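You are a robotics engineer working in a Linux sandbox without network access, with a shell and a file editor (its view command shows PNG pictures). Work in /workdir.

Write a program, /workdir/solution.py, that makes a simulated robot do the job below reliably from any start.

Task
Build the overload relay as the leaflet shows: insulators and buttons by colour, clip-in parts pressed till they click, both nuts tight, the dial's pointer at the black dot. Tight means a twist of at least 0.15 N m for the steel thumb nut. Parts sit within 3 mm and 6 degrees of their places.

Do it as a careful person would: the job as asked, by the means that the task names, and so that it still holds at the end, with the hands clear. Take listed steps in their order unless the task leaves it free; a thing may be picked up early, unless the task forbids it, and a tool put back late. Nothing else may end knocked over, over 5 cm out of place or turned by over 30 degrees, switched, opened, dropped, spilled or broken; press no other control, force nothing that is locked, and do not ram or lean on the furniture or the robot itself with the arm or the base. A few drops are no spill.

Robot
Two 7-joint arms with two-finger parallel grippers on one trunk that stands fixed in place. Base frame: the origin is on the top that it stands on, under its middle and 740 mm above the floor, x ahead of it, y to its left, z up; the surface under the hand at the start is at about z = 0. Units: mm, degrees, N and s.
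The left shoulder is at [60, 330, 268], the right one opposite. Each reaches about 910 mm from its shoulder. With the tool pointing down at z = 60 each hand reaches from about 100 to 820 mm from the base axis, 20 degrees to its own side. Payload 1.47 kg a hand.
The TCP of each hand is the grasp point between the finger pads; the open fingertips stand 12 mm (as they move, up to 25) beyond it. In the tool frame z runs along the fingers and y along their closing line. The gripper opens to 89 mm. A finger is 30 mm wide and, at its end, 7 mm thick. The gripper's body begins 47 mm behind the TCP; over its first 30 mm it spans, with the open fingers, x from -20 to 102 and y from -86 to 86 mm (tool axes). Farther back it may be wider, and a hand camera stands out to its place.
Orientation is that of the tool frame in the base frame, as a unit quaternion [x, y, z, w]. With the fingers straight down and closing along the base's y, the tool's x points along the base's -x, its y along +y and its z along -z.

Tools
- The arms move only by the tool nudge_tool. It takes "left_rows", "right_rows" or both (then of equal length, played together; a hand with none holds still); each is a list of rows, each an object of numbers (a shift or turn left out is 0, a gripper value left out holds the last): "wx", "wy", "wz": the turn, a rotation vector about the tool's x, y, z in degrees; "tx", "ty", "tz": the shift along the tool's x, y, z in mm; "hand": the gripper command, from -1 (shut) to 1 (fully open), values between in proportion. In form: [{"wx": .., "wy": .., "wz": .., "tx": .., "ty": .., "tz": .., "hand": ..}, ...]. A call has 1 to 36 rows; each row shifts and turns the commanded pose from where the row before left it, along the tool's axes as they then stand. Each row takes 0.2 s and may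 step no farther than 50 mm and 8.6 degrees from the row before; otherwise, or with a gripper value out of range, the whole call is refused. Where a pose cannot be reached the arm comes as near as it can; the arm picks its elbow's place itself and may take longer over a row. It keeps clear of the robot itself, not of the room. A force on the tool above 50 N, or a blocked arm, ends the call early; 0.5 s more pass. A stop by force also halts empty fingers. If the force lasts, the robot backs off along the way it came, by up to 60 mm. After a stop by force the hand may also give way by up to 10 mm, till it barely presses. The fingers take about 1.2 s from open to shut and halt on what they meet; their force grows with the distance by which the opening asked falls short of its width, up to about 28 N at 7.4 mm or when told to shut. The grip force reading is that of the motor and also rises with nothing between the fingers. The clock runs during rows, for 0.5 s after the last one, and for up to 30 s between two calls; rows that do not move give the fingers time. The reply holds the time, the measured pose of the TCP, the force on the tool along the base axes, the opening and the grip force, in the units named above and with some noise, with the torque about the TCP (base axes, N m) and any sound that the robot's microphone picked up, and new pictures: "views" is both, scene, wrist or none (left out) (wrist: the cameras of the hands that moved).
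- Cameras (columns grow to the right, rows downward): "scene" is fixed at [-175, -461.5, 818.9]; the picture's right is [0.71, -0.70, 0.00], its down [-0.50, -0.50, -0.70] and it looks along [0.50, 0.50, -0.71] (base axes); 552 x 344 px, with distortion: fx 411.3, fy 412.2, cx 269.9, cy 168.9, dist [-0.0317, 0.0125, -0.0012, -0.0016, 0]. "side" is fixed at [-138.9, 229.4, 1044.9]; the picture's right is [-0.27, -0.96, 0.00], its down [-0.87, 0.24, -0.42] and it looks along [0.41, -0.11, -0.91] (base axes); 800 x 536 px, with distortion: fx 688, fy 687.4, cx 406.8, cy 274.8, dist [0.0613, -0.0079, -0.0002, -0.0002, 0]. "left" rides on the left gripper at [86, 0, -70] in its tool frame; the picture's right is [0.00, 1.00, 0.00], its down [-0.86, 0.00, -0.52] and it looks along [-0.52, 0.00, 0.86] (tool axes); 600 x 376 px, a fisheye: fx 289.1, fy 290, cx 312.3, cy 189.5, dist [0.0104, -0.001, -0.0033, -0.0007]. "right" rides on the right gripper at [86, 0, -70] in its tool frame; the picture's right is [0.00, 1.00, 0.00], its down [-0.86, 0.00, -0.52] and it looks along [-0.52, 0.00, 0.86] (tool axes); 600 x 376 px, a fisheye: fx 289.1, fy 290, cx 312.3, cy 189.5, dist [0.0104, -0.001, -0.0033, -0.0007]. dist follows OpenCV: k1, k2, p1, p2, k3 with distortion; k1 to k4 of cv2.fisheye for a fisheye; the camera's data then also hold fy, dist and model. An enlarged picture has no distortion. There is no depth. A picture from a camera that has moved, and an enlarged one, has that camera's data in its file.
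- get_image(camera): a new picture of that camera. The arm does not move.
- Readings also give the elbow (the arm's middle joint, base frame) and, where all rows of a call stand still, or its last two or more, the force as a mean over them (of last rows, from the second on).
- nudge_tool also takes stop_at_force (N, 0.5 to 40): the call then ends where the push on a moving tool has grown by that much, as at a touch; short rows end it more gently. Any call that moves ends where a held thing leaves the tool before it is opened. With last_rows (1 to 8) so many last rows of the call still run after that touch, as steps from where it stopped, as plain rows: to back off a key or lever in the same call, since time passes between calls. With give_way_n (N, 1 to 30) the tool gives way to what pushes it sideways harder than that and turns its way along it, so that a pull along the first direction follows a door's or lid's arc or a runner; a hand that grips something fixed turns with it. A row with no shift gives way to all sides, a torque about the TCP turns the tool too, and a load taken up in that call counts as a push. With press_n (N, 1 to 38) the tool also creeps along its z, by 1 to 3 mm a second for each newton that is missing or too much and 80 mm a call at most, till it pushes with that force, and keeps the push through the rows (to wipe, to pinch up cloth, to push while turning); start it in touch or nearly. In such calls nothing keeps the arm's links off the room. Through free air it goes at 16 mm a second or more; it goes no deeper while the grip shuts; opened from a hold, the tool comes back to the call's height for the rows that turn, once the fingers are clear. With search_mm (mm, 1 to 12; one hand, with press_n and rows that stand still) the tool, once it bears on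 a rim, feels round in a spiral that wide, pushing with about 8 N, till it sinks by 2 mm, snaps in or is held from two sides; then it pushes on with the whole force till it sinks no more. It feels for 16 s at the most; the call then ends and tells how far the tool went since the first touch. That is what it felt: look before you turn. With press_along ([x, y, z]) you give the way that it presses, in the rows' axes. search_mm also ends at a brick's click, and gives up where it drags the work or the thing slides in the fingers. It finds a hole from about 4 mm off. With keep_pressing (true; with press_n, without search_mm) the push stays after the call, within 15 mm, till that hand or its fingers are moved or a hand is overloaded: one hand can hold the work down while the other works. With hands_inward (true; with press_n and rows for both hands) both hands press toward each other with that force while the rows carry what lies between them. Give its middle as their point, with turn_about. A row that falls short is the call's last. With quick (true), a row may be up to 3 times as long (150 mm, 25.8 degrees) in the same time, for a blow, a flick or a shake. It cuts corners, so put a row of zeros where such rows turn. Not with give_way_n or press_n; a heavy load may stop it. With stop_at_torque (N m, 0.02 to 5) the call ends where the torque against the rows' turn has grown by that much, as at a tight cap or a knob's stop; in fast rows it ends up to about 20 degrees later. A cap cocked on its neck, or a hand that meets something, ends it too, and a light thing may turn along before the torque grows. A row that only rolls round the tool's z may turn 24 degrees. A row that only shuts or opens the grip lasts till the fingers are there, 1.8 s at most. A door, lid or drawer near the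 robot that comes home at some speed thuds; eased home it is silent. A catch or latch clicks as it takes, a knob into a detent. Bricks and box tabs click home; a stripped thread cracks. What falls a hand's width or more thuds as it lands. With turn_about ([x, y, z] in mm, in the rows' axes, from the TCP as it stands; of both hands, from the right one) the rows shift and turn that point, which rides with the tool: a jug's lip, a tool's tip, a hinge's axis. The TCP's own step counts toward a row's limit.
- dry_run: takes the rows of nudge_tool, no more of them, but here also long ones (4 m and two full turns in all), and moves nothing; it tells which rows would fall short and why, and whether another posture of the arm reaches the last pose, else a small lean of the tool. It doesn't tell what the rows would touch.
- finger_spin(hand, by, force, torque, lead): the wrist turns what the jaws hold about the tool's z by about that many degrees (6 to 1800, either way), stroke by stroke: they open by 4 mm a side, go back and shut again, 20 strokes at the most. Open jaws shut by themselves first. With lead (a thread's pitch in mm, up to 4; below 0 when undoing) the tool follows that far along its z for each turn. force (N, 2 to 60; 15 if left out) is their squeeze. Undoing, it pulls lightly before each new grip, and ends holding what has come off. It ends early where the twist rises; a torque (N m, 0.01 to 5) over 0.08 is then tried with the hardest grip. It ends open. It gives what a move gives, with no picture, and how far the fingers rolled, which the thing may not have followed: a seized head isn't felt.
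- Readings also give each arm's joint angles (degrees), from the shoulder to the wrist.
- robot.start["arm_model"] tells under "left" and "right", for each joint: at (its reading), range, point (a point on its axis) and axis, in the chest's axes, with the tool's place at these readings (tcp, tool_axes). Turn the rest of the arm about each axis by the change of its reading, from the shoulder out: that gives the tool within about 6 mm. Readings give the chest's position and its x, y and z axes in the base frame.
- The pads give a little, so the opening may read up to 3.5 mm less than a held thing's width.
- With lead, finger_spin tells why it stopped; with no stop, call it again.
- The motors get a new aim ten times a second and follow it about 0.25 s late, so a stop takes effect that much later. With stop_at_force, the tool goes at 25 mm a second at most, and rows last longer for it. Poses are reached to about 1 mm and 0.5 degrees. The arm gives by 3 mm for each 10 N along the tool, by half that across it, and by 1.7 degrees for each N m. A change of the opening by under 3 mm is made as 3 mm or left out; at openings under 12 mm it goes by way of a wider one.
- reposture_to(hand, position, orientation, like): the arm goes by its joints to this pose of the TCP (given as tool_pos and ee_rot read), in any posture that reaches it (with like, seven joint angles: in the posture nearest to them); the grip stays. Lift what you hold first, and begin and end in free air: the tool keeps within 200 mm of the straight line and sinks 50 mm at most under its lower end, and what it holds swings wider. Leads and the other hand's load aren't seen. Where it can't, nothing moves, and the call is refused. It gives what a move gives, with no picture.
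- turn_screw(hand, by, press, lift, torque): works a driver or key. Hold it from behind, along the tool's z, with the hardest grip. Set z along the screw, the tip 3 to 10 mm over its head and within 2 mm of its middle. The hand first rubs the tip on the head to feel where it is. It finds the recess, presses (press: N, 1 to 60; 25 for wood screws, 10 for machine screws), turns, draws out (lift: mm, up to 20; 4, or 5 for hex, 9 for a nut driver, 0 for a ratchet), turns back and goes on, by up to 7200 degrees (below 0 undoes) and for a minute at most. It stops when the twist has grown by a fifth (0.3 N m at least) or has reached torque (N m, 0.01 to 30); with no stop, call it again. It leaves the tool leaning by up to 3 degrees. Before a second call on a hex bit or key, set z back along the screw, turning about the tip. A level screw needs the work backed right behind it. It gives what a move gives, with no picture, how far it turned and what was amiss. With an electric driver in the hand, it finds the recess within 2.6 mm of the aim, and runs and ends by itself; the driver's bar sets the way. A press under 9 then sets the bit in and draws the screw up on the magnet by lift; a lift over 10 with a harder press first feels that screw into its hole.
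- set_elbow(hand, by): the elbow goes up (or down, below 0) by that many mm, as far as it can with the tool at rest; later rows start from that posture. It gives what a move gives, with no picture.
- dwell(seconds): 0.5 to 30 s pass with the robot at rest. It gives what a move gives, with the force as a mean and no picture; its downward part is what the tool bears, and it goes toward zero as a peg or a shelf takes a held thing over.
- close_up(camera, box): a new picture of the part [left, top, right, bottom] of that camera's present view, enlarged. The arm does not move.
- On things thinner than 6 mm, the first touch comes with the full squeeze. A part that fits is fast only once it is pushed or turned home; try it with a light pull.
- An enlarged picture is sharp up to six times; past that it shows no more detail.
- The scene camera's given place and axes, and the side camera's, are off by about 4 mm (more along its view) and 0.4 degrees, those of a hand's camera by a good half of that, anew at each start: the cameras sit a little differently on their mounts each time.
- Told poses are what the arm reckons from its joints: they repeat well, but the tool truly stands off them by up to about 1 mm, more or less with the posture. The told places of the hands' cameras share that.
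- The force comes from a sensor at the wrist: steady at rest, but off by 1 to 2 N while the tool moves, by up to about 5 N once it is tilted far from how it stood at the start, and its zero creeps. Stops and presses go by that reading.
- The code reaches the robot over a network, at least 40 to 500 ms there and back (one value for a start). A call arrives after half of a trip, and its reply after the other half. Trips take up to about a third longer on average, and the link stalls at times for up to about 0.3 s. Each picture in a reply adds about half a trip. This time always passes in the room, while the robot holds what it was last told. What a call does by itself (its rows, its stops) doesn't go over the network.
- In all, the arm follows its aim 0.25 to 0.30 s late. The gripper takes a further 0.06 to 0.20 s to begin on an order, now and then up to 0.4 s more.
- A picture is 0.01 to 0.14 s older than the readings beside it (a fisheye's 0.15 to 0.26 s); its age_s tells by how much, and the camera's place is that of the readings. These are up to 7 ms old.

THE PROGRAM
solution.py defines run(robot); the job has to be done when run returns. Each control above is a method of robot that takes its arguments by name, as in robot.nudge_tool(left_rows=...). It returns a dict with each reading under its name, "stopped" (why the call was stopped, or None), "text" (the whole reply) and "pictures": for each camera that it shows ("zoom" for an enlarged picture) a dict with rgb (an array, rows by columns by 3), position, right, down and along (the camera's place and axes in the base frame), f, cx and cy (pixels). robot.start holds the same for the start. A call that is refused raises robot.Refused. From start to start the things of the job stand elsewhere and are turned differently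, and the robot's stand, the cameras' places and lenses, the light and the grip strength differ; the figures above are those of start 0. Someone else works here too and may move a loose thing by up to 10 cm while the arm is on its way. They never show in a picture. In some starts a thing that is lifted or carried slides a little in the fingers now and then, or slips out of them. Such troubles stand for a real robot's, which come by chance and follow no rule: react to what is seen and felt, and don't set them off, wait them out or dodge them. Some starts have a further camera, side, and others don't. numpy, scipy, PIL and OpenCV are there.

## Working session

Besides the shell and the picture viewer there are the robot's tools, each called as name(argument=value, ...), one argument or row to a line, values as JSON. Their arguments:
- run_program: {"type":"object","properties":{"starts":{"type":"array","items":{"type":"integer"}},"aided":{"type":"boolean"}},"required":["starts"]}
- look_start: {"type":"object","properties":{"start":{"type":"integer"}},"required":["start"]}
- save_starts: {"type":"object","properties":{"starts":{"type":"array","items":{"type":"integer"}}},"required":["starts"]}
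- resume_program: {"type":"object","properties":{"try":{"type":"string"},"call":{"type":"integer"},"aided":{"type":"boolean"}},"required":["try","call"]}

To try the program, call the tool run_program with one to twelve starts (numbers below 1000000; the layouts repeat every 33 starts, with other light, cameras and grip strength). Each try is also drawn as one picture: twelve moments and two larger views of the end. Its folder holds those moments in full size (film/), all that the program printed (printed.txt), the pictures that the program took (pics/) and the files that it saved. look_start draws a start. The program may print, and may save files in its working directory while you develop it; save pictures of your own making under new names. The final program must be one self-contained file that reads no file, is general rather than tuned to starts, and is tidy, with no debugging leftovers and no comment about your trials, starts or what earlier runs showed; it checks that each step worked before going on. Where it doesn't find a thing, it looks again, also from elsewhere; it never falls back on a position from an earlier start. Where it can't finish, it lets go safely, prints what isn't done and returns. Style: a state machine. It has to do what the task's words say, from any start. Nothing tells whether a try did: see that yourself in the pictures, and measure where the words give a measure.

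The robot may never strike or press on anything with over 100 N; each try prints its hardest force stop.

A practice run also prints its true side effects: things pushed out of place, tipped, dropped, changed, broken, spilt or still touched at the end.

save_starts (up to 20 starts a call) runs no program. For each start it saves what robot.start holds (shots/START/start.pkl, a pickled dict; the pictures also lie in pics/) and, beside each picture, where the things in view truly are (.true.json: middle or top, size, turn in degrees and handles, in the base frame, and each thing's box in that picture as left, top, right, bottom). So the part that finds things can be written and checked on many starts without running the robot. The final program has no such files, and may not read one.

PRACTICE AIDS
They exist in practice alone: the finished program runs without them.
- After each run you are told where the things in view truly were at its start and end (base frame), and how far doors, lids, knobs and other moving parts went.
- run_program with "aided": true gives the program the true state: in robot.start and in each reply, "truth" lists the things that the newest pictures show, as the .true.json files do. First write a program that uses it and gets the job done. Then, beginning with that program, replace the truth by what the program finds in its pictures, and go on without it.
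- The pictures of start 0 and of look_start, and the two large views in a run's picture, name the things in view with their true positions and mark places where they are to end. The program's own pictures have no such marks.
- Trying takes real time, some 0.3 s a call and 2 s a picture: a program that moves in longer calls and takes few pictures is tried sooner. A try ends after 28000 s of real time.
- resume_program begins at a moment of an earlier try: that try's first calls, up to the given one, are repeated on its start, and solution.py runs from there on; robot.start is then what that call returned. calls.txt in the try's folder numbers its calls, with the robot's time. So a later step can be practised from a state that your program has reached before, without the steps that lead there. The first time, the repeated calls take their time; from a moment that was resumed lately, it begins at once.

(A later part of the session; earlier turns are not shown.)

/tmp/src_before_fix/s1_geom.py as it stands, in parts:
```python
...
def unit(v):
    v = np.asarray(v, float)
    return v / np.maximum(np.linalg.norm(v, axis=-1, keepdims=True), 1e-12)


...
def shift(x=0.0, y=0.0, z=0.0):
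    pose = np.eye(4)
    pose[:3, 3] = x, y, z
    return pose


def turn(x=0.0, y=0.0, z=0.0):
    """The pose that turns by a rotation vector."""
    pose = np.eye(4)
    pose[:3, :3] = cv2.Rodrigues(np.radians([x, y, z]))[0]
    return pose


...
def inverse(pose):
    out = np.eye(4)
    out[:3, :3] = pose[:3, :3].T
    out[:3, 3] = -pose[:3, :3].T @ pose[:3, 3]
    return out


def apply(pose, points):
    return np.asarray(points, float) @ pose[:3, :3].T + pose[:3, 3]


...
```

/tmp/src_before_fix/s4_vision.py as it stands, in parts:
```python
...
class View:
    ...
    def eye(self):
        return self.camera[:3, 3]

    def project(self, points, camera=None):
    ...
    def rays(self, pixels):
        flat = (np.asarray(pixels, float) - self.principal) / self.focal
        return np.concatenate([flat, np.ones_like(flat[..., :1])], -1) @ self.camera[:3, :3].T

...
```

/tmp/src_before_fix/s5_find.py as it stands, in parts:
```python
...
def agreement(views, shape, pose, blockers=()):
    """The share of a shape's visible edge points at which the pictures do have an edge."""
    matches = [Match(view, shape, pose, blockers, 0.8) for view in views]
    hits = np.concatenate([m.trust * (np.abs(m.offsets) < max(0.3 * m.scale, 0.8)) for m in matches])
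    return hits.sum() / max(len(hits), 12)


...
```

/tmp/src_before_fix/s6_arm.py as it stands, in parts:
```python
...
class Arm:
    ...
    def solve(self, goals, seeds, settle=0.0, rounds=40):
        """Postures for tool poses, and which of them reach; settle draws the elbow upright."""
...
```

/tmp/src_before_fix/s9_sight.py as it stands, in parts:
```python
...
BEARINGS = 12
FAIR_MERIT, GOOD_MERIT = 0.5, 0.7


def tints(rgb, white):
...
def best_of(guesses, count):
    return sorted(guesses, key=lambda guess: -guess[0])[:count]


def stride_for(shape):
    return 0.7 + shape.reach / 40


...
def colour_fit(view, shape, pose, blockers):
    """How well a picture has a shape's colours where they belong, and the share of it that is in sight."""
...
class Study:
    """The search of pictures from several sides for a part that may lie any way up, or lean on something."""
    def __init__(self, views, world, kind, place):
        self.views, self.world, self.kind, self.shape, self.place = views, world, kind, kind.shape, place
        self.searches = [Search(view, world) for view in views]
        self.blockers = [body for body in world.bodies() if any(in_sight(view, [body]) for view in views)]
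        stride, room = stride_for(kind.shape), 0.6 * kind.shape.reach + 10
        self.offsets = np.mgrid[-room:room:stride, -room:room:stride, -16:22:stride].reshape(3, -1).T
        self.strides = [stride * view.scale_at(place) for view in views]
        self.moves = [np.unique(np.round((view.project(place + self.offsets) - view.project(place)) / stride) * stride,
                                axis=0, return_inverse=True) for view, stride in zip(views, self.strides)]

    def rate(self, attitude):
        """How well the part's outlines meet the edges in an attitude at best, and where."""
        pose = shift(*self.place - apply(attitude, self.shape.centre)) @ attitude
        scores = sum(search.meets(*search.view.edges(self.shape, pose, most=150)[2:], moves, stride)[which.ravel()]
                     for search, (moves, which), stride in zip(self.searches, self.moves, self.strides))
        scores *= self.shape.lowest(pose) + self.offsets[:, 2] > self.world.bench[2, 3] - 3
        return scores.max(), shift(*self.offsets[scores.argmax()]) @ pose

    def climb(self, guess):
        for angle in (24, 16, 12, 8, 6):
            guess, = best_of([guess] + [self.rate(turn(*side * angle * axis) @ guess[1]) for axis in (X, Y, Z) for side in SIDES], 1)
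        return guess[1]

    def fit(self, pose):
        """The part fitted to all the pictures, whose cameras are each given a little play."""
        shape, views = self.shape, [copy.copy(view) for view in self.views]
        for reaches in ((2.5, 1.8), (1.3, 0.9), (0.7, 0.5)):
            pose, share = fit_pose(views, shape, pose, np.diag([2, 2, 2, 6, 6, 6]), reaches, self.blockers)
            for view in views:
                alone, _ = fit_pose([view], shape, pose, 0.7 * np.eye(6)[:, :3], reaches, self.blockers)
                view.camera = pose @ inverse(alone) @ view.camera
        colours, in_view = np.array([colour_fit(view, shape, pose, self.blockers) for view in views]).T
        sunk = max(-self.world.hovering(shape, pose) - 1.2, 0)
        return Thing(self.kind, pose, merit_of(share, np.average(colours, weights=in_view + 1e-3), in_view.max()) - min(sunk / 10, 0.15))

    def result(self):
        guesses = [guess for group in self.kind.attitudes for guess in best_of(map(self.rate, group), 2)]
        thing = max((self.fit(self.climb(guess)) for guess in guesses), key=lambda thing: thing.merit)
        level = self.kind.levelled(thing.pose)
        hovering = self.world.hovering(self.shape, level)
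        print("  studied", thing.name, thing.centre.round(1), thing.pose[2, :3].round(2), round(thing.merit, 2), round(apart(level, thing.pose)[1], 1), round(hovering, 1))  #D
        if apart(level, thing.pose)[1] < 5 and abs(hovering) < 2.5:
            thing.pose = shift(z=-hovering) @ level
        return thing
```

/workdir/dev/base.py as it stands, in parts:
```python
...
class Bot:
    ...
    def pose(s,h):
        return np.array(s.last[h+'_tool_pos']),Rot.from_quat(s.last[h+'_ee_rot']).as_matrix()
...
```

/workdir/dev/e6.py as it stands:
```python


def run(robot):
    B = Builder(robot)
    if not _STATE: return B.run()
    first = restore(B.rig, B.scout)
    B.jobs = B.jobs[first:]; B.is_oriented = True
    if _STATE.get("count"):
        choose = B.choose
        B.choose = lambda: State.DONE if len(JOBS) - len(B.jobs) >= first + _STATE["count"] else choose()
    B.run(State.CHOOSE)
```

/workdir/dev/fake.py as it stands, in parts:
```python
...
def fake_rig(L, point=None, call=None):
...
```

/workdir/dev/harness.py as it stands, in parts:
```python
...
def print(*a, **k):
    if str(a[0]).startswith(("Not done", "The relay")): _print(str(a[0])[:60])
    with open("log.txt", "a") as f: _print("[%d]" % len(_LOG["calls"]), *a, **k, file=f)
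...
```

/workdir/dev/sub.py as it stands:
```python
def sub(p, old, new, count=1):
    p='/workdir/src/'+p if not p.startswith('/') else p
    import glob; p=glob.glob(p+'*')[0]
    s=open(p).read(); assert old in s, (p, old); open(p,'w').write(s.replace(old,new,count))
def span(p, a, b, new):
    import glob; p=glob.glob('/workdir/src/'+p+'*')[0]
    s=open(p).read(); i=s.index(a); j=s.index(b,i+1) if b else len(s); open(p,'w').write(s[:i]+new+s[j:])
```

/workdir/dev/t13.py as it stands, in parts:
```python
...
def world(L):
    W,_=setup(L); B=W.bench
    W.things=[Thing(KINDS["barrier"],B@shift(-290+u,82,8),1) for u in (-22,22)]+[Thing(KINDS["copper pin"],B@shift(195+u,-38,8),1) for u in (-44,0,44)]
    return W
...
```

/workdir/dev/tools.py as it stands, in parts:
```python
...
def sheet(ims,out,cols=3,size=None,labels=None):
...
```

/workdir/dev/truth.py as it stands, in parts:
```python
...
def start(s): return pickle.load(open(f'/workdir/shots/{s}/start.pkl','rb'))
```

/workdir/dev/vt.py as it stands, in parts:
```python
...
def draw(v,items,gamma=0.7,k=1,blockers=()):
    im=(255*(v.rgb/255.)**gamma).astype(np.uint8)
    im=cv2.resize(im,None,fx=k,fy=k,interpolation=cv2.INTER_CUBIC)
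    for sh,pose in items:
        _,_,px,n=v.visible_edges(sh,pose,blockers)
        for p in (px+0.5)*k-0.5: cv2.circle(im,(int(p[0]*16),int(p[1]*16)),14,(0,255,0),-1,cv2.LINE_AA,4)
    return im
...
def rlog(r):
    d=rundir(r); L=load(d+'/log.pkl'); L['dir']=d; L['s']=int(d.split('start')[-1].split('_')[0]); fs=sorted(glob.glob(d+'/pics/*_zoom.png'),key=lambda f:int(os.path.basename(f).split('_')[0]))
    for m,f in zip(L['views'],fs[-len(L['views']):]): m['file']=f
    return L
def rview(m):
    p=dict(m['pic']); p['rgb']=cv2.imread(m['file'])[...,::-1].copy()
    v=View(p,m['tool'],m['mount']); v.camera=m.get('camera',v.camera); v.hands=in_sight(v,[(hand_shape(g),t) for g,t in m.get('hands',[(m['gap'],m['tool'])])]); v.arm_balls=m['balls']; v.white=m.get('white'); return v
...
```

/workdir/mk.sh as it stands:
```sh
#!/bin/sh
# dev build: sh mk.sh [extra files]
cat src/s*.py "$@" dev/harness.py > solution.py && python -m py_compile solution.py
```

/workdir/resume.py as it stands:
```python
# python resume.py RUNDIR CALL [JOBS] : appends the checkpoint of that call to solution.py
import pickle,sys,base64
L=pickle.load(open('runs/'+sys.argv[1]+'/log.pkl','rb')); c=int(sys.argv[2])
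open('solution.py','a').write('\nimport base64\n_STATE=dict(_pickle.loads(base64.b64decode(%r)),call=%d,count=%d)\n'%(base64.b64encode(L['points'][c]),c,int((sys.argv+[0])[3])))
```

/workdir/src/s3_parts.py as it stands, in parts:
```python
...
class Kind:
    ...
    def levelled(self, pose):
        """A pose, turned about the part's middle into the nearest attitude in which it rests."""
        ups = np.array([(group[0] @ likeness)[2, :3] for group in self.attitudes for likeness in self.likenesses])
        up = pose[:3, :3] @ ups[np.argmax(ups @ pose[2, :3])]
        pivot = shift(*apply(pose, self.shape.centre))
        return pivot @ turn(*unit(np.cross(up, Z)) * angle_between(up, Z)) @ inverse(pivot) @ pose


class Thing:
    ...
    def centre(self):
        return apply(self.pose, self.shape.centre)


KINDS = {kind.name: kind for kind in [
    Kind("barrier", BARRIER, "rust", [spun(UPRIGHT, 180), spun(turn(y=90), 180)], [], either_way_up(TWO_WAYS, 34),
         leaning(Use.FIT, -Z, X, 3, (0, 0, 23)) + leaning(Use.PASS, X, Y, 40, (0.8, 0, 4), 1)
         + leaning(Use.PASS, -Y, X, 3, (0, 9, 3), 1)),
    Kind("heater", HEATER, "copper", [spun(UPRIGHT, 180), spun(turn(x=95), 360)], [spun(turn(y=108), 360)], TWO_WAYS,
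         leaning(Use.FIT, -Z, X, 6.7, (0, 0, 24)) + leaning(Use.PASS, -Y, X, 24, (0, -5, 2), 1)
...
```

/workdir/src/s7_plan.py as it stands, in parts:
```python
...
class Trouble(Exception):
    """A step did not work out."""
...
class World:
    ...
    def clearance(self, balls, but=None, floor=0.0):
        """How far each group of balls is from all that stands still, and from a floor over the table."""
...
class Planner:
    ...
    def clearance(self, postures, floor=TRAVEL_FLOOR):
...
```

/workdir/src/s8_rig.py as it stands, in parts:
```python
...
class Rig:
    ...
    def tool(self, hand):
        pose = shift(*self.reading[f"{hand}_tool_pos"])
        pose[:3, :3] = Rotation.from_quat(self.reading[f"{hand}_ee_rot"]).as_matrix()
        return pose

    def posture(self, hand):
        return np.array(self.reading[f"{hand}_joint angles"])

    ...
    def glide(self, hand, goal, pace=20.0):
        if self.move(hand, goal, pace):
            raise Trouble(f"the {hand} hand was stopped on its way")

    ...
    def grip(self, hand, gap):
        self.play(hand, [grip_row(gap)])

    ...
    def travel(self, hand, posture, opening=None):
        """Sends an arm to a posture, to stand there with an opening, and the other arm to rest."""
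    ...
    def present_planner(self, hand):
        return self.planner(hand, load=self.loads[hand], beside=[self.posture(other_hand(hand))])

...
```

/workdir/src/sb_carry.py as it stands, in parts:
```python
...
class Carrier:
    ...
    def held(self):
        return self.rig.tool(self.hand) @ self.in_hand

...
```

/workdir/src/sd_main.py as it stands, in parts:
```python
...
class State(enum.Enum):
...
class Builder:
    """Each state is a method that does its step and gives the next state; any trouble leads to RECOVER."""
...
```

```bash
cd /workdir && cat src/s5_find.py | head -90; cat > dev/t40.py <<'EOF'
from fake import *
import time
L=rlog('/workdir/runs/042_start142')
rig,scout=fake_rig(L,820,853); W=rig.world
W.things=[t for t in W.things if t.name!='cover']
ms=[m for m in L['views'] if m['call'] in (854,857,860)]
views=[rview(m) for m in ms]
# place = crossing of central rays
A=0;b=0
for v in views:
    d=unit(v.rays(v.size/2)); P=np.eye(3)-np.outer(d,d); A=A+P; b=b+P@v.eye
place=np.linalg.solve(A,b); print(place, W.bench[:3,3])
k=KINDS['cover']
S=Study(views,W,k,place)
stride=stride_for(k.shape); room=0.6*k.shape.reach+10
S.offsets=np.mgrid[-room:room:stride,-room:room:stride,-16:room:stride].reshape(3,-1).T
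S.moves=[np.unique(np.round((v.project(place+S.offsets)-v.project(place))/s)*s,axis=0,return_inverse=True) for v,s in zip(views,S.strides)]
print([len(m[0]) for m in S.moves])
t=time.time()
R=Rotation.random(600,random_state=1).as_matrix(); atts=[]
for r in R:
    T=np.eye(4); T[:3,:3]=r; atts.append(T)
g=[S.rate(a) for a in atts]; print(time.time()-t)
for q in best_of(g,10):
    p=S.climb(q); th=S.fit(p)
    print(round(q[0],2),q[1][2,:3].round(2),round(S.rate(p)[0],2),th.centre.round(),th.pose[2,:3].round(2),round(th.merit,2),round(time.time()-t))
EOF
cd dev && python t40.py
```

```text
# ---------------------------------------------------------------------------------------
# Finding the fixture and the leaflet, and calibrating the hand cameras
# ---------------------------------------------------------------------------------------

CREAM = (1.03, 1.0, 0.87)
REDNESS = {"table": 70, "cream": 190, "black": 35, "grey": 125, "red": 150, "yellow": 165, "blue": 45}


class Ortho:
    """What a picture shows of a level square, as if seen from straight above."""

    def __init__(self, view, middle, half, cell):
        self.view, self.cell = view, cell
        count = 2 * int(half / cell) + 1
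        self.origin = np.asarray(middle, float) - (count // 2 * cell, count // 2 * cell, 0)
        self.points = self.grid((0, 0), (count, count))
        pixels = view.project(self.points).astype(np.float32)
        blur = max(0.4 * cell * view.focal[0] / np.linalg.norm(middle - view.eye), 0.6)
        self.rgb = cv2.remap(cv2.GaussianBlur(view.rgb.astype(np.float32), (0, 0), blur), pixels, None, cv2.INTER_LINEAR)
        self.seen = view.inside(pixels, 1)

    def grid(self, low, high):
        rows, columns = np.mgrid[low[0]:high[0], low[1]:high[1]]
        return self.origin + self.cell * np.stack([rows, columns, 0 * rows], -1)

    def drawing(self, shape, pose, border=0):
        """Which solid of a shape each cell round it shows, and the first of these cells."""
        rays = apply(pose, shape.corners) - self.view.eye
        shadow = self.view.eye + rays * (self.origin[2] - self.view.eye[2]) / rays[:, 2:]
        cells = (shadow - self.origin)[:, :2] / self.cell
        low, high = np.floor(cells.min(0)).astype(int) - border, np.ceil(cells.max(0)).astype(int) + border + 1
        back = inverse(pose)
        hit = shape.first_hit(apply(back, self.view.eye), apply(back, self.grid(low, high).reshape(-1, 3)))
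        return hit.reshape(high - low), low

    def best_place(self, scores, low, pose):
        """The highest score of a drawing slid over the square, and the pose that goes with it."""
        cell = np.unravel_index(scores.argmax(), scores.shape)
        return scores[cell], shift(*(cell - low) * self.cell) @ pose


def spot_fixture(view, guess, half, cell, turns):
    """Where round a guess the picture is most like the fixture, and how like it (0 to 1)."""
    ortho = Ortho(view, guess[:3, 3], half, cell)
    tone = np.sqrt(np.where(ortho.seen, ortho.rgb[..., 0], REDNESS["table"]))
    tones = np.sqrt(np.array([REDNESS[s.colour] for s in FIXTURE.solids] + [REDNESS["table"]], np.float32))
    found = []
    for angle in turns:
        pose = guess @ turn(z=angle)
        hit, low = ortho.drawing(FIXTURE, pose, 2)
        near = cv2.dilate((hit >= 0).astype(np.float32), np.ones((5, 5)))
        drawn = cv2.GaussianBlur(tones[hit], (0, 0), 0.7)
        drawn = (drawn - np.average(drawn, weights=near)) * near
        total, squares, product = (cv2.matchTemplate(a, b, cv2.TM_CCORR)
                                   for a, b in ((tone, near), (tone ** 2, near), (tone, drawn)))
        scatter = np.sqrt(np.maximum(squares - total ** 2 / near.sum(), near.sum()))
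        found.append(ortho.best_place(product / scatter / np.linalg.norm(drawn), low, pose))
    return max(found, key=lambda item: item[0])


def fit_pose(views, shape, pose, spread, reaches, blockers=()):
    """The pose at which a shape's edges lie on those of the pictures, and the share that do."""
    pivot = shift(*shape.centre)

    def moved(change):
        return pose @ pivot @ step(spread @ change) @ inverse(pivot)

    change = np.zeros(spread.shape[1])
    for reach in reaches:
        matches = [Match(view, shape, moved(change), blockers, reach) for view in views]
        change = robust_solve(lambda x: np.concatenate([m.misfit(moved(x)) for m in matches]), change, matches)
    return moved(change), agreement(views, shape, moved(change), blockers)


def best_fit(views, shape, guesses, spread, blockers=()):
    """The best of the fits from several guesses; the first alone will do if it is beyond doubt."""
    fits = []
    for guess in guesses:
        fits += [fit_pose(views, shape, guess, spread, (reach, 1.2, 0.7, 0.4), blockers) for reach in (3, 1.5)]
        if max(share for _, share in fits[:2]) > 0.8:
            break
    best_fit.count = len(fits) // 2  #D
    return max(fits, key=lambda fit: fit[1] - apart(fit[0], guesses[0])[0] / 100)


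def agreement(views, shape, pose, blockers=()):
    """The share of a shape's visible edge points at which the pictures do have an edge."""
    matches = [Match(view, shape, pose, blockers, 0.8) for view in views]
    hits = np.concatenate([m.trust * (np.abs(m.offsets) < max(0.3 * m.scale, 0.8)) for m in matches])
    return hits.sum() / max(len(hits), 12)
[358.98599966  61.94671753 -13.10354386] [298.19107932 164.99089651  -1.84712494]
[2836, 2755, 2712]
13.476832866668701
1.4 [-0.42  0.02 -0.91] 1.52 [352.  90.  44.] [-0.37  0.14 -0.92] 0.0 15
1.33 [ 0.26  0.18 -0.95] 1.42 [319. 120.  43.] [ 0.24  0.17 -0.96] 0.14 16
1.3 [-0.27  0.36 -0.89] 1.61 [354.  97.  38.] [-0.47 -0.01 -0.88] 0.2 17
1.29 [-0.52  0.05 -0.86] 1.53 [355.  98.  39.] [-0.34  0.3  -0.89] -0.01 18
1.27 [ 0.06  0.67 -0.74] 1.36 [309. 119.  43.] [ 0.17  0.67 -0.72] 0.01 19
1.27 [ 0.3  -0.21 -0.93] 1.33 [324. 109.  33.] [ 0.19 -0.15 -0.97] -0.02 20
1.26 [-0.22 -0.12  0.97] 1.54 [365.  91.  44.] [-0.37  0.14  0.92] 0.07 21
1.25 [ 0.22  0.28 -0.93] 1.66 [356.  98.  39.] [ 0.51 -0.02 -0.86] 0.03 23
1.25 [-0.23  0.06 -0.97] 1.5 [352. 100.  40.] [-0.33  0.37 -0.87] 0.04 24
1.25 [0.25 0.   0.97] 1.63 [364.  89.  44.] [-0.48 -0.    0.88] 0.53 25
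```

```bash
cd /workdir && cat > dev/t41.py <<'EOF'
exec(open('t40.py').read().split('t=time.time()')[0])
t=time.time()
leanings = [turn(*tilt * turn(z=bearing)[:3, 0]) for tilt in (20, 40) for bearing in range(0, 360, 45)]
g=[best_of([S.rate(l@a) for a in k.attitudes[0][::2]],1)[0] for l in leanings]; print(time.time()-t)
res=[]
for q in best_of(g,6):
    p=S.climb(q); th=S.fit(p); res.append(th)
    print(round(q[0],2),q[1][2,:3].round(2),round(S.rate(p)[0],2),th.centre.round(),th.pose[2,:3].round(2),round(th.merit,2),round(time.time()-t))
th=max(res,key=lambda t:t.merit)
for i in range(3):
    th=S.fit(th.pose); print(th.merit, th.centre, th.pose[2,:3], [ (round(agreement([v],k.shape,th.pose,S.blockers),2), np.round(colour_fit(v,k.shape,th.pose,S.blockers),2)) for v in views])
sheet([draw(v,[(k.shape,th.pose)]) for v in views],'/tmp/a.png',3,500)
EOF
cd dev && python t41.py
```

```text
[358.98599966  61.94671753 -13.10354386] [298.19107932 164.99089651  -1.84712494]
[2836, 2755, 2712]
13.017104148864746
1.55 [-0.34  0.05  0.94] 1.55 [364.  89.  45.] [-0.48  0.    0.88] 0.42 14
1.48 [-0.2   0.28  0.94] 1.55 [364.  91.  45.] [-0.39  0.14  0.91] 0.07 16
1.36 [-0.28 -0.2   0.94] 1.53 [365.  89.  41.] [-0.29  0.15  0.95] 0.03 17
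1.27 [-0.05 -0.34  0.94] 1.5 [361.  90.  42.] [-0.36  0.02  0.93] 0.1 19
1.22 [-0.1  -0.63  0.77] 1.22 [352.  72.  45.] [-0.1  -0.62  0.78] 0.16 20
1.21 [ 0.34 -0.05  0.94] 1.51 [366.  91.  42.] [-0.27  0.25  0.93] 0.05 22
0.6917163 [362.64292514  87.44207487  46.02436037] [-0.48081728 -0.00023791  0.87682078] [(np.float32(0.56), array([0.86, 0.78])), (np.float32(0.76), array([0.96, 1.  ])), (np.float32(0.68), array([0.9 , 0.88]))]
0.6917155 [362.64448812  87.44176148  46.02312189] [-0.48081656 -0.00023827  0.87682118] [(np.float32(0.56), array([0.86, 0.78])), (np.float32(0.77), array([0.96, 1.  ])), (np.float32(0.68), array([0.9 , 0.88]))]
0.69153 [362.6443488   87.44135212  46.02322729] [-0.48082139 -0.00023911  0.87681853] [(np.float32(0.56), array([0.86, 0.78])), (np.float32(0.77), array([0.96, 1.  ])), (np.float32(0.68), array([0.9 , 0.88]))]
```

View /tmp/a.png

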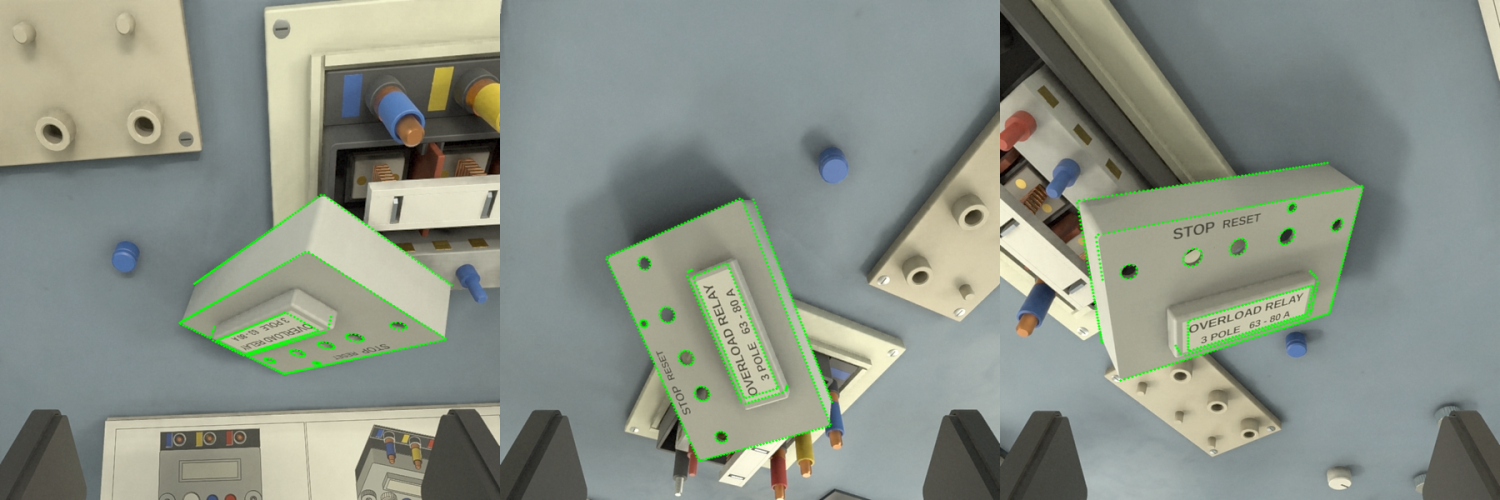

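```bash
cd /workdir && PYTHONPATH=dev python - <<'EOF'
from sub import *
sub('s9','''FAIR_MERIT, GOOD_MERIT = 0.5, 0.7
''','''FAIR_MERIT, GOOD_MERIT = 0.5, 0.7
LEANINGS = [turn(*tilt * turn(z=bearing)[:3, 0]) for tilt in (20, 40) for bearing in range(0, 360, 45)]
''')
sub('s9','-16:22:stride]','-16:max(room, 22):stride]')
sub('s9','for reaches in ((2.5, 1.8), (1.3, 0.9), (0.7, 0.5)):','for reaches in ((max(2 * stride_for(shape), 2.5), 2.5), (2.5, 1.8), (1.3, 0.9), (0.7, 0.5)):')
span('s9','    def result(self):','        level = self.kind.levelled(thing.pose)','''    def best(self, guesses):
        return max((self.fit(self.climb(guess)) for guess in guesses), key=lambda thing: thing.merit)

    def result(self):
        groups = self.kind.attitudes
        thing = self.best(guess for group in groups for guess in best_of(map(self.rate, group), 2))
        if thing.merit < FAIR_MERIT:
            aslant = [leaning @ attitude for group in groups for attitude in group[::2] for leaning in LEANINGS]
            thing = self.best(best_of(map(self.rate, aslant), 8))
''')
EOF
tail -32 src/s9_sight.py; grep -n "def leaning" src/*.py
```

```text
            guess, = best_of([guess] + [self.rate(turn(*side * angle * axis) @ guess[1]) for axis in (X, Y, Z) for side in SIDES], 1)
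        return guess[1]

    def fit(self, pose):
        """The part fitted to all the pictures, whose cameras are each given a little play."""
        shape, views = self.shape, [copy.copy(view) for view in self.views]
        for reaches in ((max(2 * stride_for(shape), 2.5), 2.5), (2.5, 1.8), (1.3, 0.9), (0.7, 0.5)):
            pose, share = fit_pose(views, shape, pose, np.diag([2, 2, 2, 6, 6, 6]), reaches, self.blockers)
            for view in views:
                alone, _ = fit_pose([view], shape, pose, 0.7 * np.eye(6)[:, :3], reaches, self.blockers)
                view.camera = pose @ inverse(alone) @ view.camera
        colours, in_view = np.array([colour_fit(view, shape, pose, self.blockers) for view in views]).T
        sunk = max(-self.world.hovering(shape, pose) - 1.2, 0)
        return Thing(self.kind, pose, merit_of(share, np.average(colours, weights=in_view + 1e-3), in_view.max()) - min(sunk / 10, 0.15))

    def best(self, guesses):
        return max((self.fit(self.climb(guess)) for guess in guesses), key=lambda thing: thing.merit)

    def result(self):
        groups = self.kind.attitudes
        thing = self.best(guess for group in groups for guess in best_of(map(self.rate, group), 2))
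        if thing.merit < FAIR_MERIT:
            aslant = [leaning @ attitude for group in groups for attitude in group[::2] for leaning in LEANINGS]
            thing = self.best(best_of(map(self.rate, aslant), 8))
        level = self.kind.levelled(thing.pose)
        hovering = self.world.hovering(self.shape, level)
        print("  studied", thing.name, thing.centre.round(1), thing.pose[2, :3].round(2), round(thing.merit, 2), round(apart(level, thing.pose)[1], 1), round(hovering, 1))  #D
        if apart(level, thing.pose)[1] < 5 and abs(hovering) < 2.5:
            thing.pose = shift(z=-hovering) @ level
        return thing


src/s3_parts.py:49:def leaning(*hold):
```

```bash
cd /workdir && sed -i 's/aslant = \[leaning @ attitude for group in groups for attitude in group\[::2\] for leaning in LEANINGS\]/aslant = [lean @ attitude for group in groups for attitude in group[::2] for lean in LEANINGS]/' src/s9_sight.py && sh mk.sh dev/e6.py && python resume.py 042_start142 820 && echo ok
```

```text
ok
```

resume_program(
  try="042_start142",
  call=843,
)

```text
start 142: the program ran to its end; ended at 7197 s after 1443 calls; force stops 0; side effects: ol housing tipped; picture: runs/043_start142/film.png
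truly, at the start (base frame, mm): red insulator middle [363.0, -64.0, 9.0], turned -124.0 degrees; yellow insulator middle [348.0, -99.0, 9.0], turned -60.0 degrees; blue insulator middle [225.0, 44.0, 3.0], turned 4.0 degrees; red phase barrier middle [355.0, 482.0, 22.0], turned -86.0 degrees; red phase barrier middle [359.0, 438.0, 22.0], turned -86.0 degrees; white trip bar middle [145.0, 235.0, 1.0], turned -51.0 degrees; grey relay cover middle [444.0, -15.0, 17.0], turned 107.0 degrees; bimetal heater middle [335.0, 356.0, 6.0], turned -53.0 degrees; copper pin middle [272.0, 11.0, 32.0], turned -86.0 degrees; bimetal heater middle [163.0, 121.0, 6.0], turned -54.0 degrees; copper pin middle [275.0, -33.0, 32.0], turned -86.0 degrees; bimetal heater middle [56.0, 173.0, 6.0], turned 44.0 degrees; copper pin middle [278.0, -77.0, 32.0], turned -86.0 degrees; grey contact block middle [144.0, 459.0, 9.0], turned -138.0 degrees; steel thumb nut middle [427.0, -155.0, 3.0], turned -172.0 degrees; steel thumb nut middle [380.0, -252.0, 3.0], turned 146.0 degrees
truly, at the end (base frame, mm): red insulator middle [266.0, 183.0, 16.0], turned 65.0 degrees; yellow insulator middle [259.0, 117.0, 13.0], turned -14.0 degrees; blue insulator middle [224.0, 48.0, 3.0], turned 0.0 degrees; red phase barrier middle [269.0, 174.0, 9.0], turned 169.0 degrees; red phase barrier middle [212.0, 146.0, 6.0], turned -176.0 degrees; white trip bar middle [105.0, 182.0, 1.0], turned -52.0 degrees; grey relay cover middle [349.0, 173.0, 31.0], turned -44.0 degrees; bimetal heater middle [278.0, 98.0, 26.0], turned -178.0 degrees; copper pin middle [272.0, 11.0, 32.0], turned -83.0 degrees; bimetal heater middle [318.0, 100.0, 26.0], turned -178.0 degrees; copper pin middle [246.0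, 187.0, 15.0], turned -179.0 degrees; bimetal heater middle [238.0, 97.0, 26.0], turned 2.0 degrees; copper pin middle [352.0, 34.0, 3.0], turned 166.0 degrees; grey contact block middle [144.0, 459.0, 9.0], turned -138.0 degrees; steel thumb nut middle [427.0, -155.0, 3.0], turned -172.0 degrees; steel thumb nut middle [380.0, -252.0, 3.0], turned 146.0 degrees
Not done: cover, thumb nut, thumb nut, red button, blue butt
```

```bash
cd /workdir; cat dev/slips.py; cd dev; python slips.py 027 028 029 032 041 042 2>&1 | cut -c1-170
```

```text
from vt import *
import glob,sys
for r in sys.argv[1:]:
  for d in sorted(glob.glob('/workdir/runs/%s_*'%r)):
    L=load(d+'/log.pkl'); log=open(d+'/log.txt').read().split('\n')
    for i,(n,k,R,_) in enumerate(L['calls']):
        if 'left the tool' in (R.get('stopped') or ''):
            h='left' if '(left' in R['stopped'] else 'right'
            pk=[l for l in log if '] pick ' in l and int(l[1:l.index(']')])<=i][-1]
            print(d[-8:],i+1,n[:5],' '.join(pk.split()[2:5]),R[h+'_tool_pos'],R[h+'_force'],R[h+'_finger_gap'],R.get('heard'),L['calls'][i+1][2].get('heard'))
_start16 457 nudge contact block left [346.9, -104.6, 136.9] [-0.3, -1.0, 0.0] 14.4 None None
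start106 861 nudge thumb nut left [360.8, -286.1, 90.9] [0.3, -0.1, 0.4] 0.0 None None
start107 100 nudge barrier left 3 [369.9, 357.5, 101.3] [0.0, 0.3, -0.1] 0.0 None None
start110 79 repos barrier right 3 [329.1, 218.1, 151.3] [0.8, 0.2, 2.0] 0.0 None None
start114 111 nudge barrier right 3 [354.1, 228.5, 113.9] [0.0, -0.5, -0.5] 0.0 None None
start114 942 repos thumb nut left [318.5, -248.0, 129.8] [2.2, 0.9, 0.5] 0.0 None None
start115 121 nudge barrier left 3 [418.2, 156.0, 124.4] [0.0, 0.1, -0.1] 0.0 None None
start117 379 nudge contact block left [150.8, -145.4, 84.5] [0.1, 0.6, 0.1] 41.1 None None
start121 333 nudge trip bar left [482.2, 370.0, 90.4] [0.1, -0.1, -0.4] 0.0 None None
start125 636 repos copper pin left [279.9, -85.9, 146.0] [0.8, 0.8, 0.2] 0.0 thud None
start125 868 repos cover left 26 [348.3, -94.0, 154.6] [1.8, 1.0, 1.1] 0.0 None None
start130 766 nudge cover left 26 [299.3, 37.2, 96.1] [-0.7, 0.3, 1.4] 0.0 None None
start143 469 nudge copper pin left [203.0, -170.8, 122.7] [-0.7, 0.3, -0.8] 0.0 None None
start147 83 nudge barrier right FIT [293.9, 317.2, 107.8] [0.3, -0.1, 0.5] 0.0 None None
start150 514 nudge copper pin left [281.9, -256.8, 112.0] [-0.6, 0.0, 0.5] 0.0 None None
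start150 892 repos thumb nut left [302.3, -363.3, 93.3] [-0.5, 0.0, -0.5] 0.0 None None
start156 388 nudge trip bar right [254.2, 67.3, 79.5] [-0.6, 0.1, -0.5] 0.0 None None
start156 467 repos contact block right [128.9, 211.1, 139.6] [-0.2, 0.0, 1.6] 41.6 None None
start104 387 repos contact block right [255.7, 196.7, 215.4] [0.2, 0.0, -0.5] 61.2 thud None
start104 643 repos yellow insulator left [314.2, -60.7, 145.6] [-0.4, -1.3, 0.8] 0.0 thud None
start132 394 repos contact block right [81.0, 130.6, 185.6] [4.5, 1.4, 3.4] 22.8 thud None
start161 762 repos thumb nut right [359.1, -522.7, 120.1] [-0.4, -0.4, 0.9] 0.0 None None
start162 109 nudge barrier left FIT [389.4, 353.8, 103.8] [-0.2, 0.6, -0.2] 0.0 None None
start162 483 nudge contact block right [429.0, 23.2, 88.5] [0.6, -0.1, 0.6] 15.1 None None
start180 488 nudge copper pin left [226.6, -158.1, 116.7] [0.1, -0.5, -0.2] 0.0 None None
start180 800 nudge cover right FIT [337.1, -433.2, 109.5] [-0.3, -0.1, 0.1] 0.0 None None
start142 838 repos cover right FIT [345.7, 126.2, 156.4] [-0.5, 2.1, -0.3] 0.0 None None
start144 434 repos contact block right [208.2, 6.8, 277.4] [0.9, 0.6, -0.9] 33.1 thud None
start149 886 nudge thumb nut left [270.8, -361.6, 99.0] [0.5, -0.5, 0.1] 0.0 None None
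```

```bash
cd /workdir && cat > dev/e9.py <<'EOF'


def run(robot):
    B = Builder(robot)
    rng = np.random.default_rng(int(abs(robot.start["left_tool_pos"][0]) * 10))
    left = {"cover": 3}
    aim0 = B.aim
    def aim():
        name = B.jobs[0].kind.name
        if not left.get(name): return aim0()
        left[name] -= 1
        rig, c = B.rig, B.carrier; h = c.hand
        print("REACHED AIM", name, "setbacks", B.setbacks); B.setbacks = 0
        rig.travel(h, B.fitter.hover)
        pl = rig.present_planner(h)
        for k in range(30):
            goal = shift(*unit([*rng.normal(size=2), 0]) * rng.uniform(25, 85)) @ rig.tool(h)
            q, ok = rig.arms[h].solve(goal[None], [rig.posture(h)])
            if ok.all() and pl.clearance(q).min() > 8: break
        rig.glide(h, goal)
        print("DROP", name, apply(inverse(B.world.bench), c.held[:3, 3]).round())
        rig.grip(h, c.hold.width + 10); rig.grip(h, 0)
        raise Trouble("dropped on purpose")
    B.aim = aim
    choose = B.choose
    B.choose = lambda: State.FINISH if len(B.jobs) <= 5 else choose()
    B.run()
EOF
sh mk.sh dev/e9.py && echo ok
```

```text
ok
```

run_program(
  starts=[142,133,139,141],
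  aided=true,
)

```text
start 142: the program ran to its end; ended at 1853 s after 981 calls; force stops 0; side effects: none; picture: runs/044_start142/film.png
truly, at the start (base frame, mm): red insulator middle [363.0, -64.0, 9.0], turned -124.0 degrees; yellow insulator middle [348.0, -99.0, 9.0], turned -60.0 degrees; blue insulator middle [225.0, 44.0, 3.0], turned 4.0 degrees; red phase barrier middle [355.0, 482.0, 22.0], turned -86.0 degrees; red phase barrier middle [359.0, 438.0, 22.0], turned -86.0 degrees; white trip bar middle [145.0, 235.0, 1.0], turned -51.0 degrees; grey relay cover middle [444.0, -15.0, 17.0], turned 107.0 degrees; bimetal heater middle [335.0, 356.0, 6.0], turned -53.0 degrees; copper pin middle [272.0, 11.0, 32.0], turned -86.0 degrees; bimetal heater middle [163.0, 121.0, 6.0], turned -54.0 degrees; copper pin middle [275.0, -33.0, 32.0], turned -86.0 degrees; bimetal heater middle [56.0, 173.0, 6.0], turned 44.0 degrees; copper pin middle [278.0, -77.0, 32.0], turned -86.0 degrees; grey contact block middle [144.0, 459.0, 9.0], turned -138.0 degrees; steel thumb nut middle [427.0, -155.0, 3.0], turned -172.0 degrees; steel thumb nut middle [380.0, -252.0, 3.0], turned 146.0 degrees
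truly, at the end (base frame, mm): red insulator middle [252.0, 201.0, 44.0], turned 105.0 degrees; yellow insulator middle [255.0, 161.0, 44.0], turned 43.0 degrees; blue insulator middle [257.0, 121.0, 44.0], turned -53.0 degrees; red phase barrier middle [290.0, 184.0, 29.0], turned -86.0 degrees; red phase barrier middle [292.0, 144.0, 29.0], turned -86.0 degrees; white trip bar middle [291.0, 164.0, 51.0], turned 94.0 degrees; grey relay cover middle [309.0, 165.0, 53.0], turned -86.0 degrees; bimetal heater middle [291.0, 164.0, 34.0], turned 94.0 degrees; copper pin middle [251.0, 201.0, 39.0], turned -98.0 degrees; bimetal heater middle [294.0, 124.0, 34.0], turned 94.0 degrees; copper pin middle [255.0, 161.0, 39.0], turned -83.0 degrees; bimetal heater middle [288.0, 204.0, 34.0], turned -86.0 degrees; copper pin middle [258.0, 121.0, 39.0], turned -114.0 degrees; grey contact block middle [331.0, 165.0, 42.0], turned -86.0 degrees; steel thumb nut middle [427.0, -155.0, 3.0], turned -172.0 degrees; steel thumb nut middle [380.0, -252.0, 3.0], turned 146.0 degrees
Not done: thumb nut, thumb nut, red button, blue button, dia

start 133: the program ran to its end; ended at 5649 s after 2400 calls; force stops 0; side effects: none; picture: runs/044_start133/film.png
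truly, at the start (base frame, mm): red insulator middle [120.0, -226.0, 8.0], turned 72.0 degrees; yellow insulator middle [194.0, -323.0, 8.0], turned -121.0 degrees; blue insulator middle [121.0, -154.0, 8.0], turned -161.0 degrees; red phase barrier middle [379.0, 242.0, 21.0], turned -88.0 degrees; red phase barrier middle [380.0, 198.0, 21.0], turned -88.0 degrees; white trip bar middle [435.0, 89.0, 0.0], turned -56.0 degrees; grey relay cover middle [485.0, -419.0, 16.0], turned -115.0 degrees; bimetal heater middle [166.0, 66.0, 5.0], turned 113.0 degrees; copper pin middle [275.0, -225.0, 31.0], turned -88.0 degrees; bimetal heater middle [410.0, -140.0, 5.0], turned -77.0 degrees; copper pin middle [277.0, -269.0, 31.0], turned -88.0 degrees; bimetal heater middle [121.0, -109.0, 5.0], turned -56.0 degrees; copper pin middle [278.0, -313.0, 31.0], turned -88.0 degrees; grey contact block middle [501.0, 297.0, 8.0], turned 28.0 degrees; steel thumb nut middle [191.0, -475.0, 3.0], turned -131.0 degrees; steel thumb nut middle [365.0, -354.0, 3.0], turned -53.0 degrees
truly, at the end (base frame, mm): red insulator middle [264.0, -34.0, 44.0], turned -72.0 degrees; yellow insulator middle [265.0, -74.0, 44.0], turned 153.0 degrees; blue insulator middle [267.0, -114.0, 44.0], turned -160.0 degrees; red phase barrier middle [301.0, -53.0, 28.0], turned -88.0 degrees; red phase barrier middle [302.0, -93.0, 28.0], turned 92.0 degrees; white trip bar middle [302.0, -72.0, 51.0], turned 92.0 degrees; grey relay cover middle [124.0, -127.0, 16.0], turned -98.0 degrees; bimetal heater middle [302.0, -73.0, 34.0], turned -88.0 degrees; copper pin middle [264.0, -34.0, 39.0], turned -162.0 degrees; bimetal heater middle [300.0, -33.0, 34.0], turned 92.0 degrees; copper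 pin middle [265.0, -74.0, 39.0], turned -148.0 degrees; bimetal heater middle [303.0, -113.0, 34.0], turned 92.0 degrees; copper pin middle [267.0, -114.0, 39.0], turned 21.0 degrees; grey contact block middle [342.0, -73.0, 41.0], turned -88.0 degrees; steel thumb nut middle [191.0, -475.0, 3.0], turned -131.0 degrees; steel thumb nut middle [365.0, -354.0, 3.0], turned -53.0 degrees
n call
    self.reading = getattr(self.robot, control)(**arguments)
                   ~~~~~~~~~~~~~~~~~~~~~~~~~~~~^^^^^^^^^^^^^
  File "solution.py", line 2498, in method
    if self._n > 2400: raise SystemError("call cap")
                       ^^^^^^^^^^^^^^^^^^^^^^^^^^^^^
SystemError: call cap

start 139: the program ran to its end; ended at 1906 s after 933 calls; force stops 0; side effects: none; picture: runs/044_start139/film.png
truly, at the start (base frame, mm): red insulator middle [350.0, -242.0, 5.0], turned 154.0 degrees; yellow insulator middle [116.0, -170.0, 5.0], turned -152.0 degrees; blue insulator middle [193.0, -145.0, 5.0], turned 117.0 degrees; red phase barrier middle [416.0, 323.0, 18.0], turned -91.0 degrees; red phase barrier middle [415.0, 279.0, 18.0], turned -91.0 degrees; white trip bar middle [465.0, -69.0, -3.0], turned -113.0 degrees; grey relay cover middle [509.0, -282.0, 12.0], turned -39.0 degrees; bimetal heater middle [228.0, 45.0, 2.0], turned 26.0 degrees; copper pin middle [287.0, -138.0, 28.0], turned -91.0 degrees; bimetal heater middle [310.0, 303.0, 2.0], turned -17.0 degrees; copper pin middle [286.0, -182.0, 28.0], turned -91.0 degrees; bimetal heater middle [502.0, 210.0, 2.0], turned 22.0 degrees; copper pin middle [286.0, -226.0, 28.0], turned -91.0 degrees; grey contact block middle [334.0, 183.0, 5.0], turned 26.0 degrees; steel thumb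 nut middle [264.0, -352.0, -1.0], turned 123.0 degrees; steel thumb nut middle [173.0, -326.0, -1.0], turned -137.0 degrees
truly, at the end (base frame, mm): red insulator middle [285.0, 53.0, 40.0], turned 2.0 degrees; yellow insulator middle [285.0, 13.0, 40.0], turned -169.0 degrees; blue insulator middle [284.0, -27.0, 40.0], turned 117.0 degrees; red phase barrier middle [322.0, 33.0, 25.0], turned 89.0 degrees; red phase barrier middle [322.0, -7.0, 25.0], turned 89.0 degrees; white trip bar middle [322.0, 14.0, 47.0], turned -91.0 degrees; grey relay cover middle [340.0, 12.0, 48.0], turned -91.0 degrees; bimetal heater middle [322.0, 53.0, 30.0], turned 89.0 degrees; copper pin middle [286.0, 53.0, 35.0], turned -2.0 degrees; bimetal heater middle [321.0, 13.0, 30.0], turned -91.0 degrees; copper pin middle [285.0, 13.0, 35.0], turned 104.0 degrees; bimetal heater middle [321.0, -27.0, 30.0], turned -91.0 degrees; copper pin middle [284.0, -27.0, 35.0], turned -76.0 degrees; grey contact block middle [362.0, 10.0, 37.0], turned -91.0 degrees; steel thumb nut middle [264.0, -352.0, -1.0], turned 123.0 degrees; steel thumb nut middle [173.0, -326.0, -1.0], turned -137.0 degrees
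Not done: thumb nut, thumb nut, red button, blue button, dia

start 141: the program ran to its end; ended at 5436 s after 2325 calls; force stops 0; side effects: none; picture: runs/044_start141/film.png
truly, at the start (base frame, mm): red insulator middle [438.0, -31.0, 7.0], turned 72.0 degrees; yellow insulator middle [383.0, -190.0, 7.0], turned 121.0 degrees; blue insulator middle [272.0, -54.0, 1.0], turned 13.0 degrees; red phase barrier middle [386.0, 377.0, 20.0], turned -86.0 degrees; red phase barrier middle [389.0, 333.0, 20.0], turned -86.0 degrees; white trip bar middle [191.0, 173.0, -1.0], turned -133.0 degrees; grey relay cover middle [143.0, 9.0, 14.0], turned 13.0 degrees; bimetal heater middle [203.0, 292.0, 4.0], turned 173.0 degrees; copper pin middle [301.0, -94.0, 30.0], turned -86.0 degrees; bimetal heater middle [467.0, 31.0, 4.0], turned -100.0 degrees; copper pin middle [304.0, -138.0, 30.0], turned -86.0 degrees; bimetal heater middle [372.0, 216.0, 4.0], turned 106.0 degrees; copper pin middle [308.0, -182.0, 30.0], turned -86.0 degrees; grey contact block middle [296.0, 444.0, 7.0], turned -118.0 degrees; steel thumb nut middle [192.0, -96.0, 1.0], turned -142.0 degrees; steel thumb nut middle [270.0, -307.0, 1.0], turned -166.0 degrees
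truly, at the end (base frame, mm): red insulator middle [281.0, 97.0, 42.0], turned 179.0 degrees; yellow insulator middle [284.0, 57.0, 43.0], turned 17.0 degrees; blue insulator middle [287.0, 17.0, 42.0], turned -178.0 degrees; red phase barrier middle [319.0, 79.0, 27.0], turned 94.0 degrees; red phase barrier middle [322.0, 39.0, 27.0], turned 94.0 degrees; white trip bar middle [321.0, 60.0, 49.0], turned 95.0 degrees; grey relay cover middle [490.0, -13.0, 14.0], turned -86.0 degrees; bimetal heater middle [321.0, 60.0, 32.0], turned 94.0 degrees; copper pin middle [281.0, 97.0, 37.0], turned -156.0 degrees; bimetal heater middle [318.0, 99.0, 32.0], turned -86.0 degrees; copper pin middle [284.0, 57.0, 38.0], turned 1.0 degrees; bimetal heater middle [324.0, 20.0, 32.0], turned 94.0 degrees; copper pin middle [287.0, 17.0, 37.0], turned -145.0 degrees; grey contact block middle [361.0, 61.0, 39.0], turned -86.0 degrees; steel thumb nut middle [192.0, -96.0, 1.0], turned -142.0 degrees; steel thumb nut middle [270.0, -307.0, 1.0], turned -166.0 degrees
Not done: cover, thumb nut, thumb nut, red button, blue butt
```

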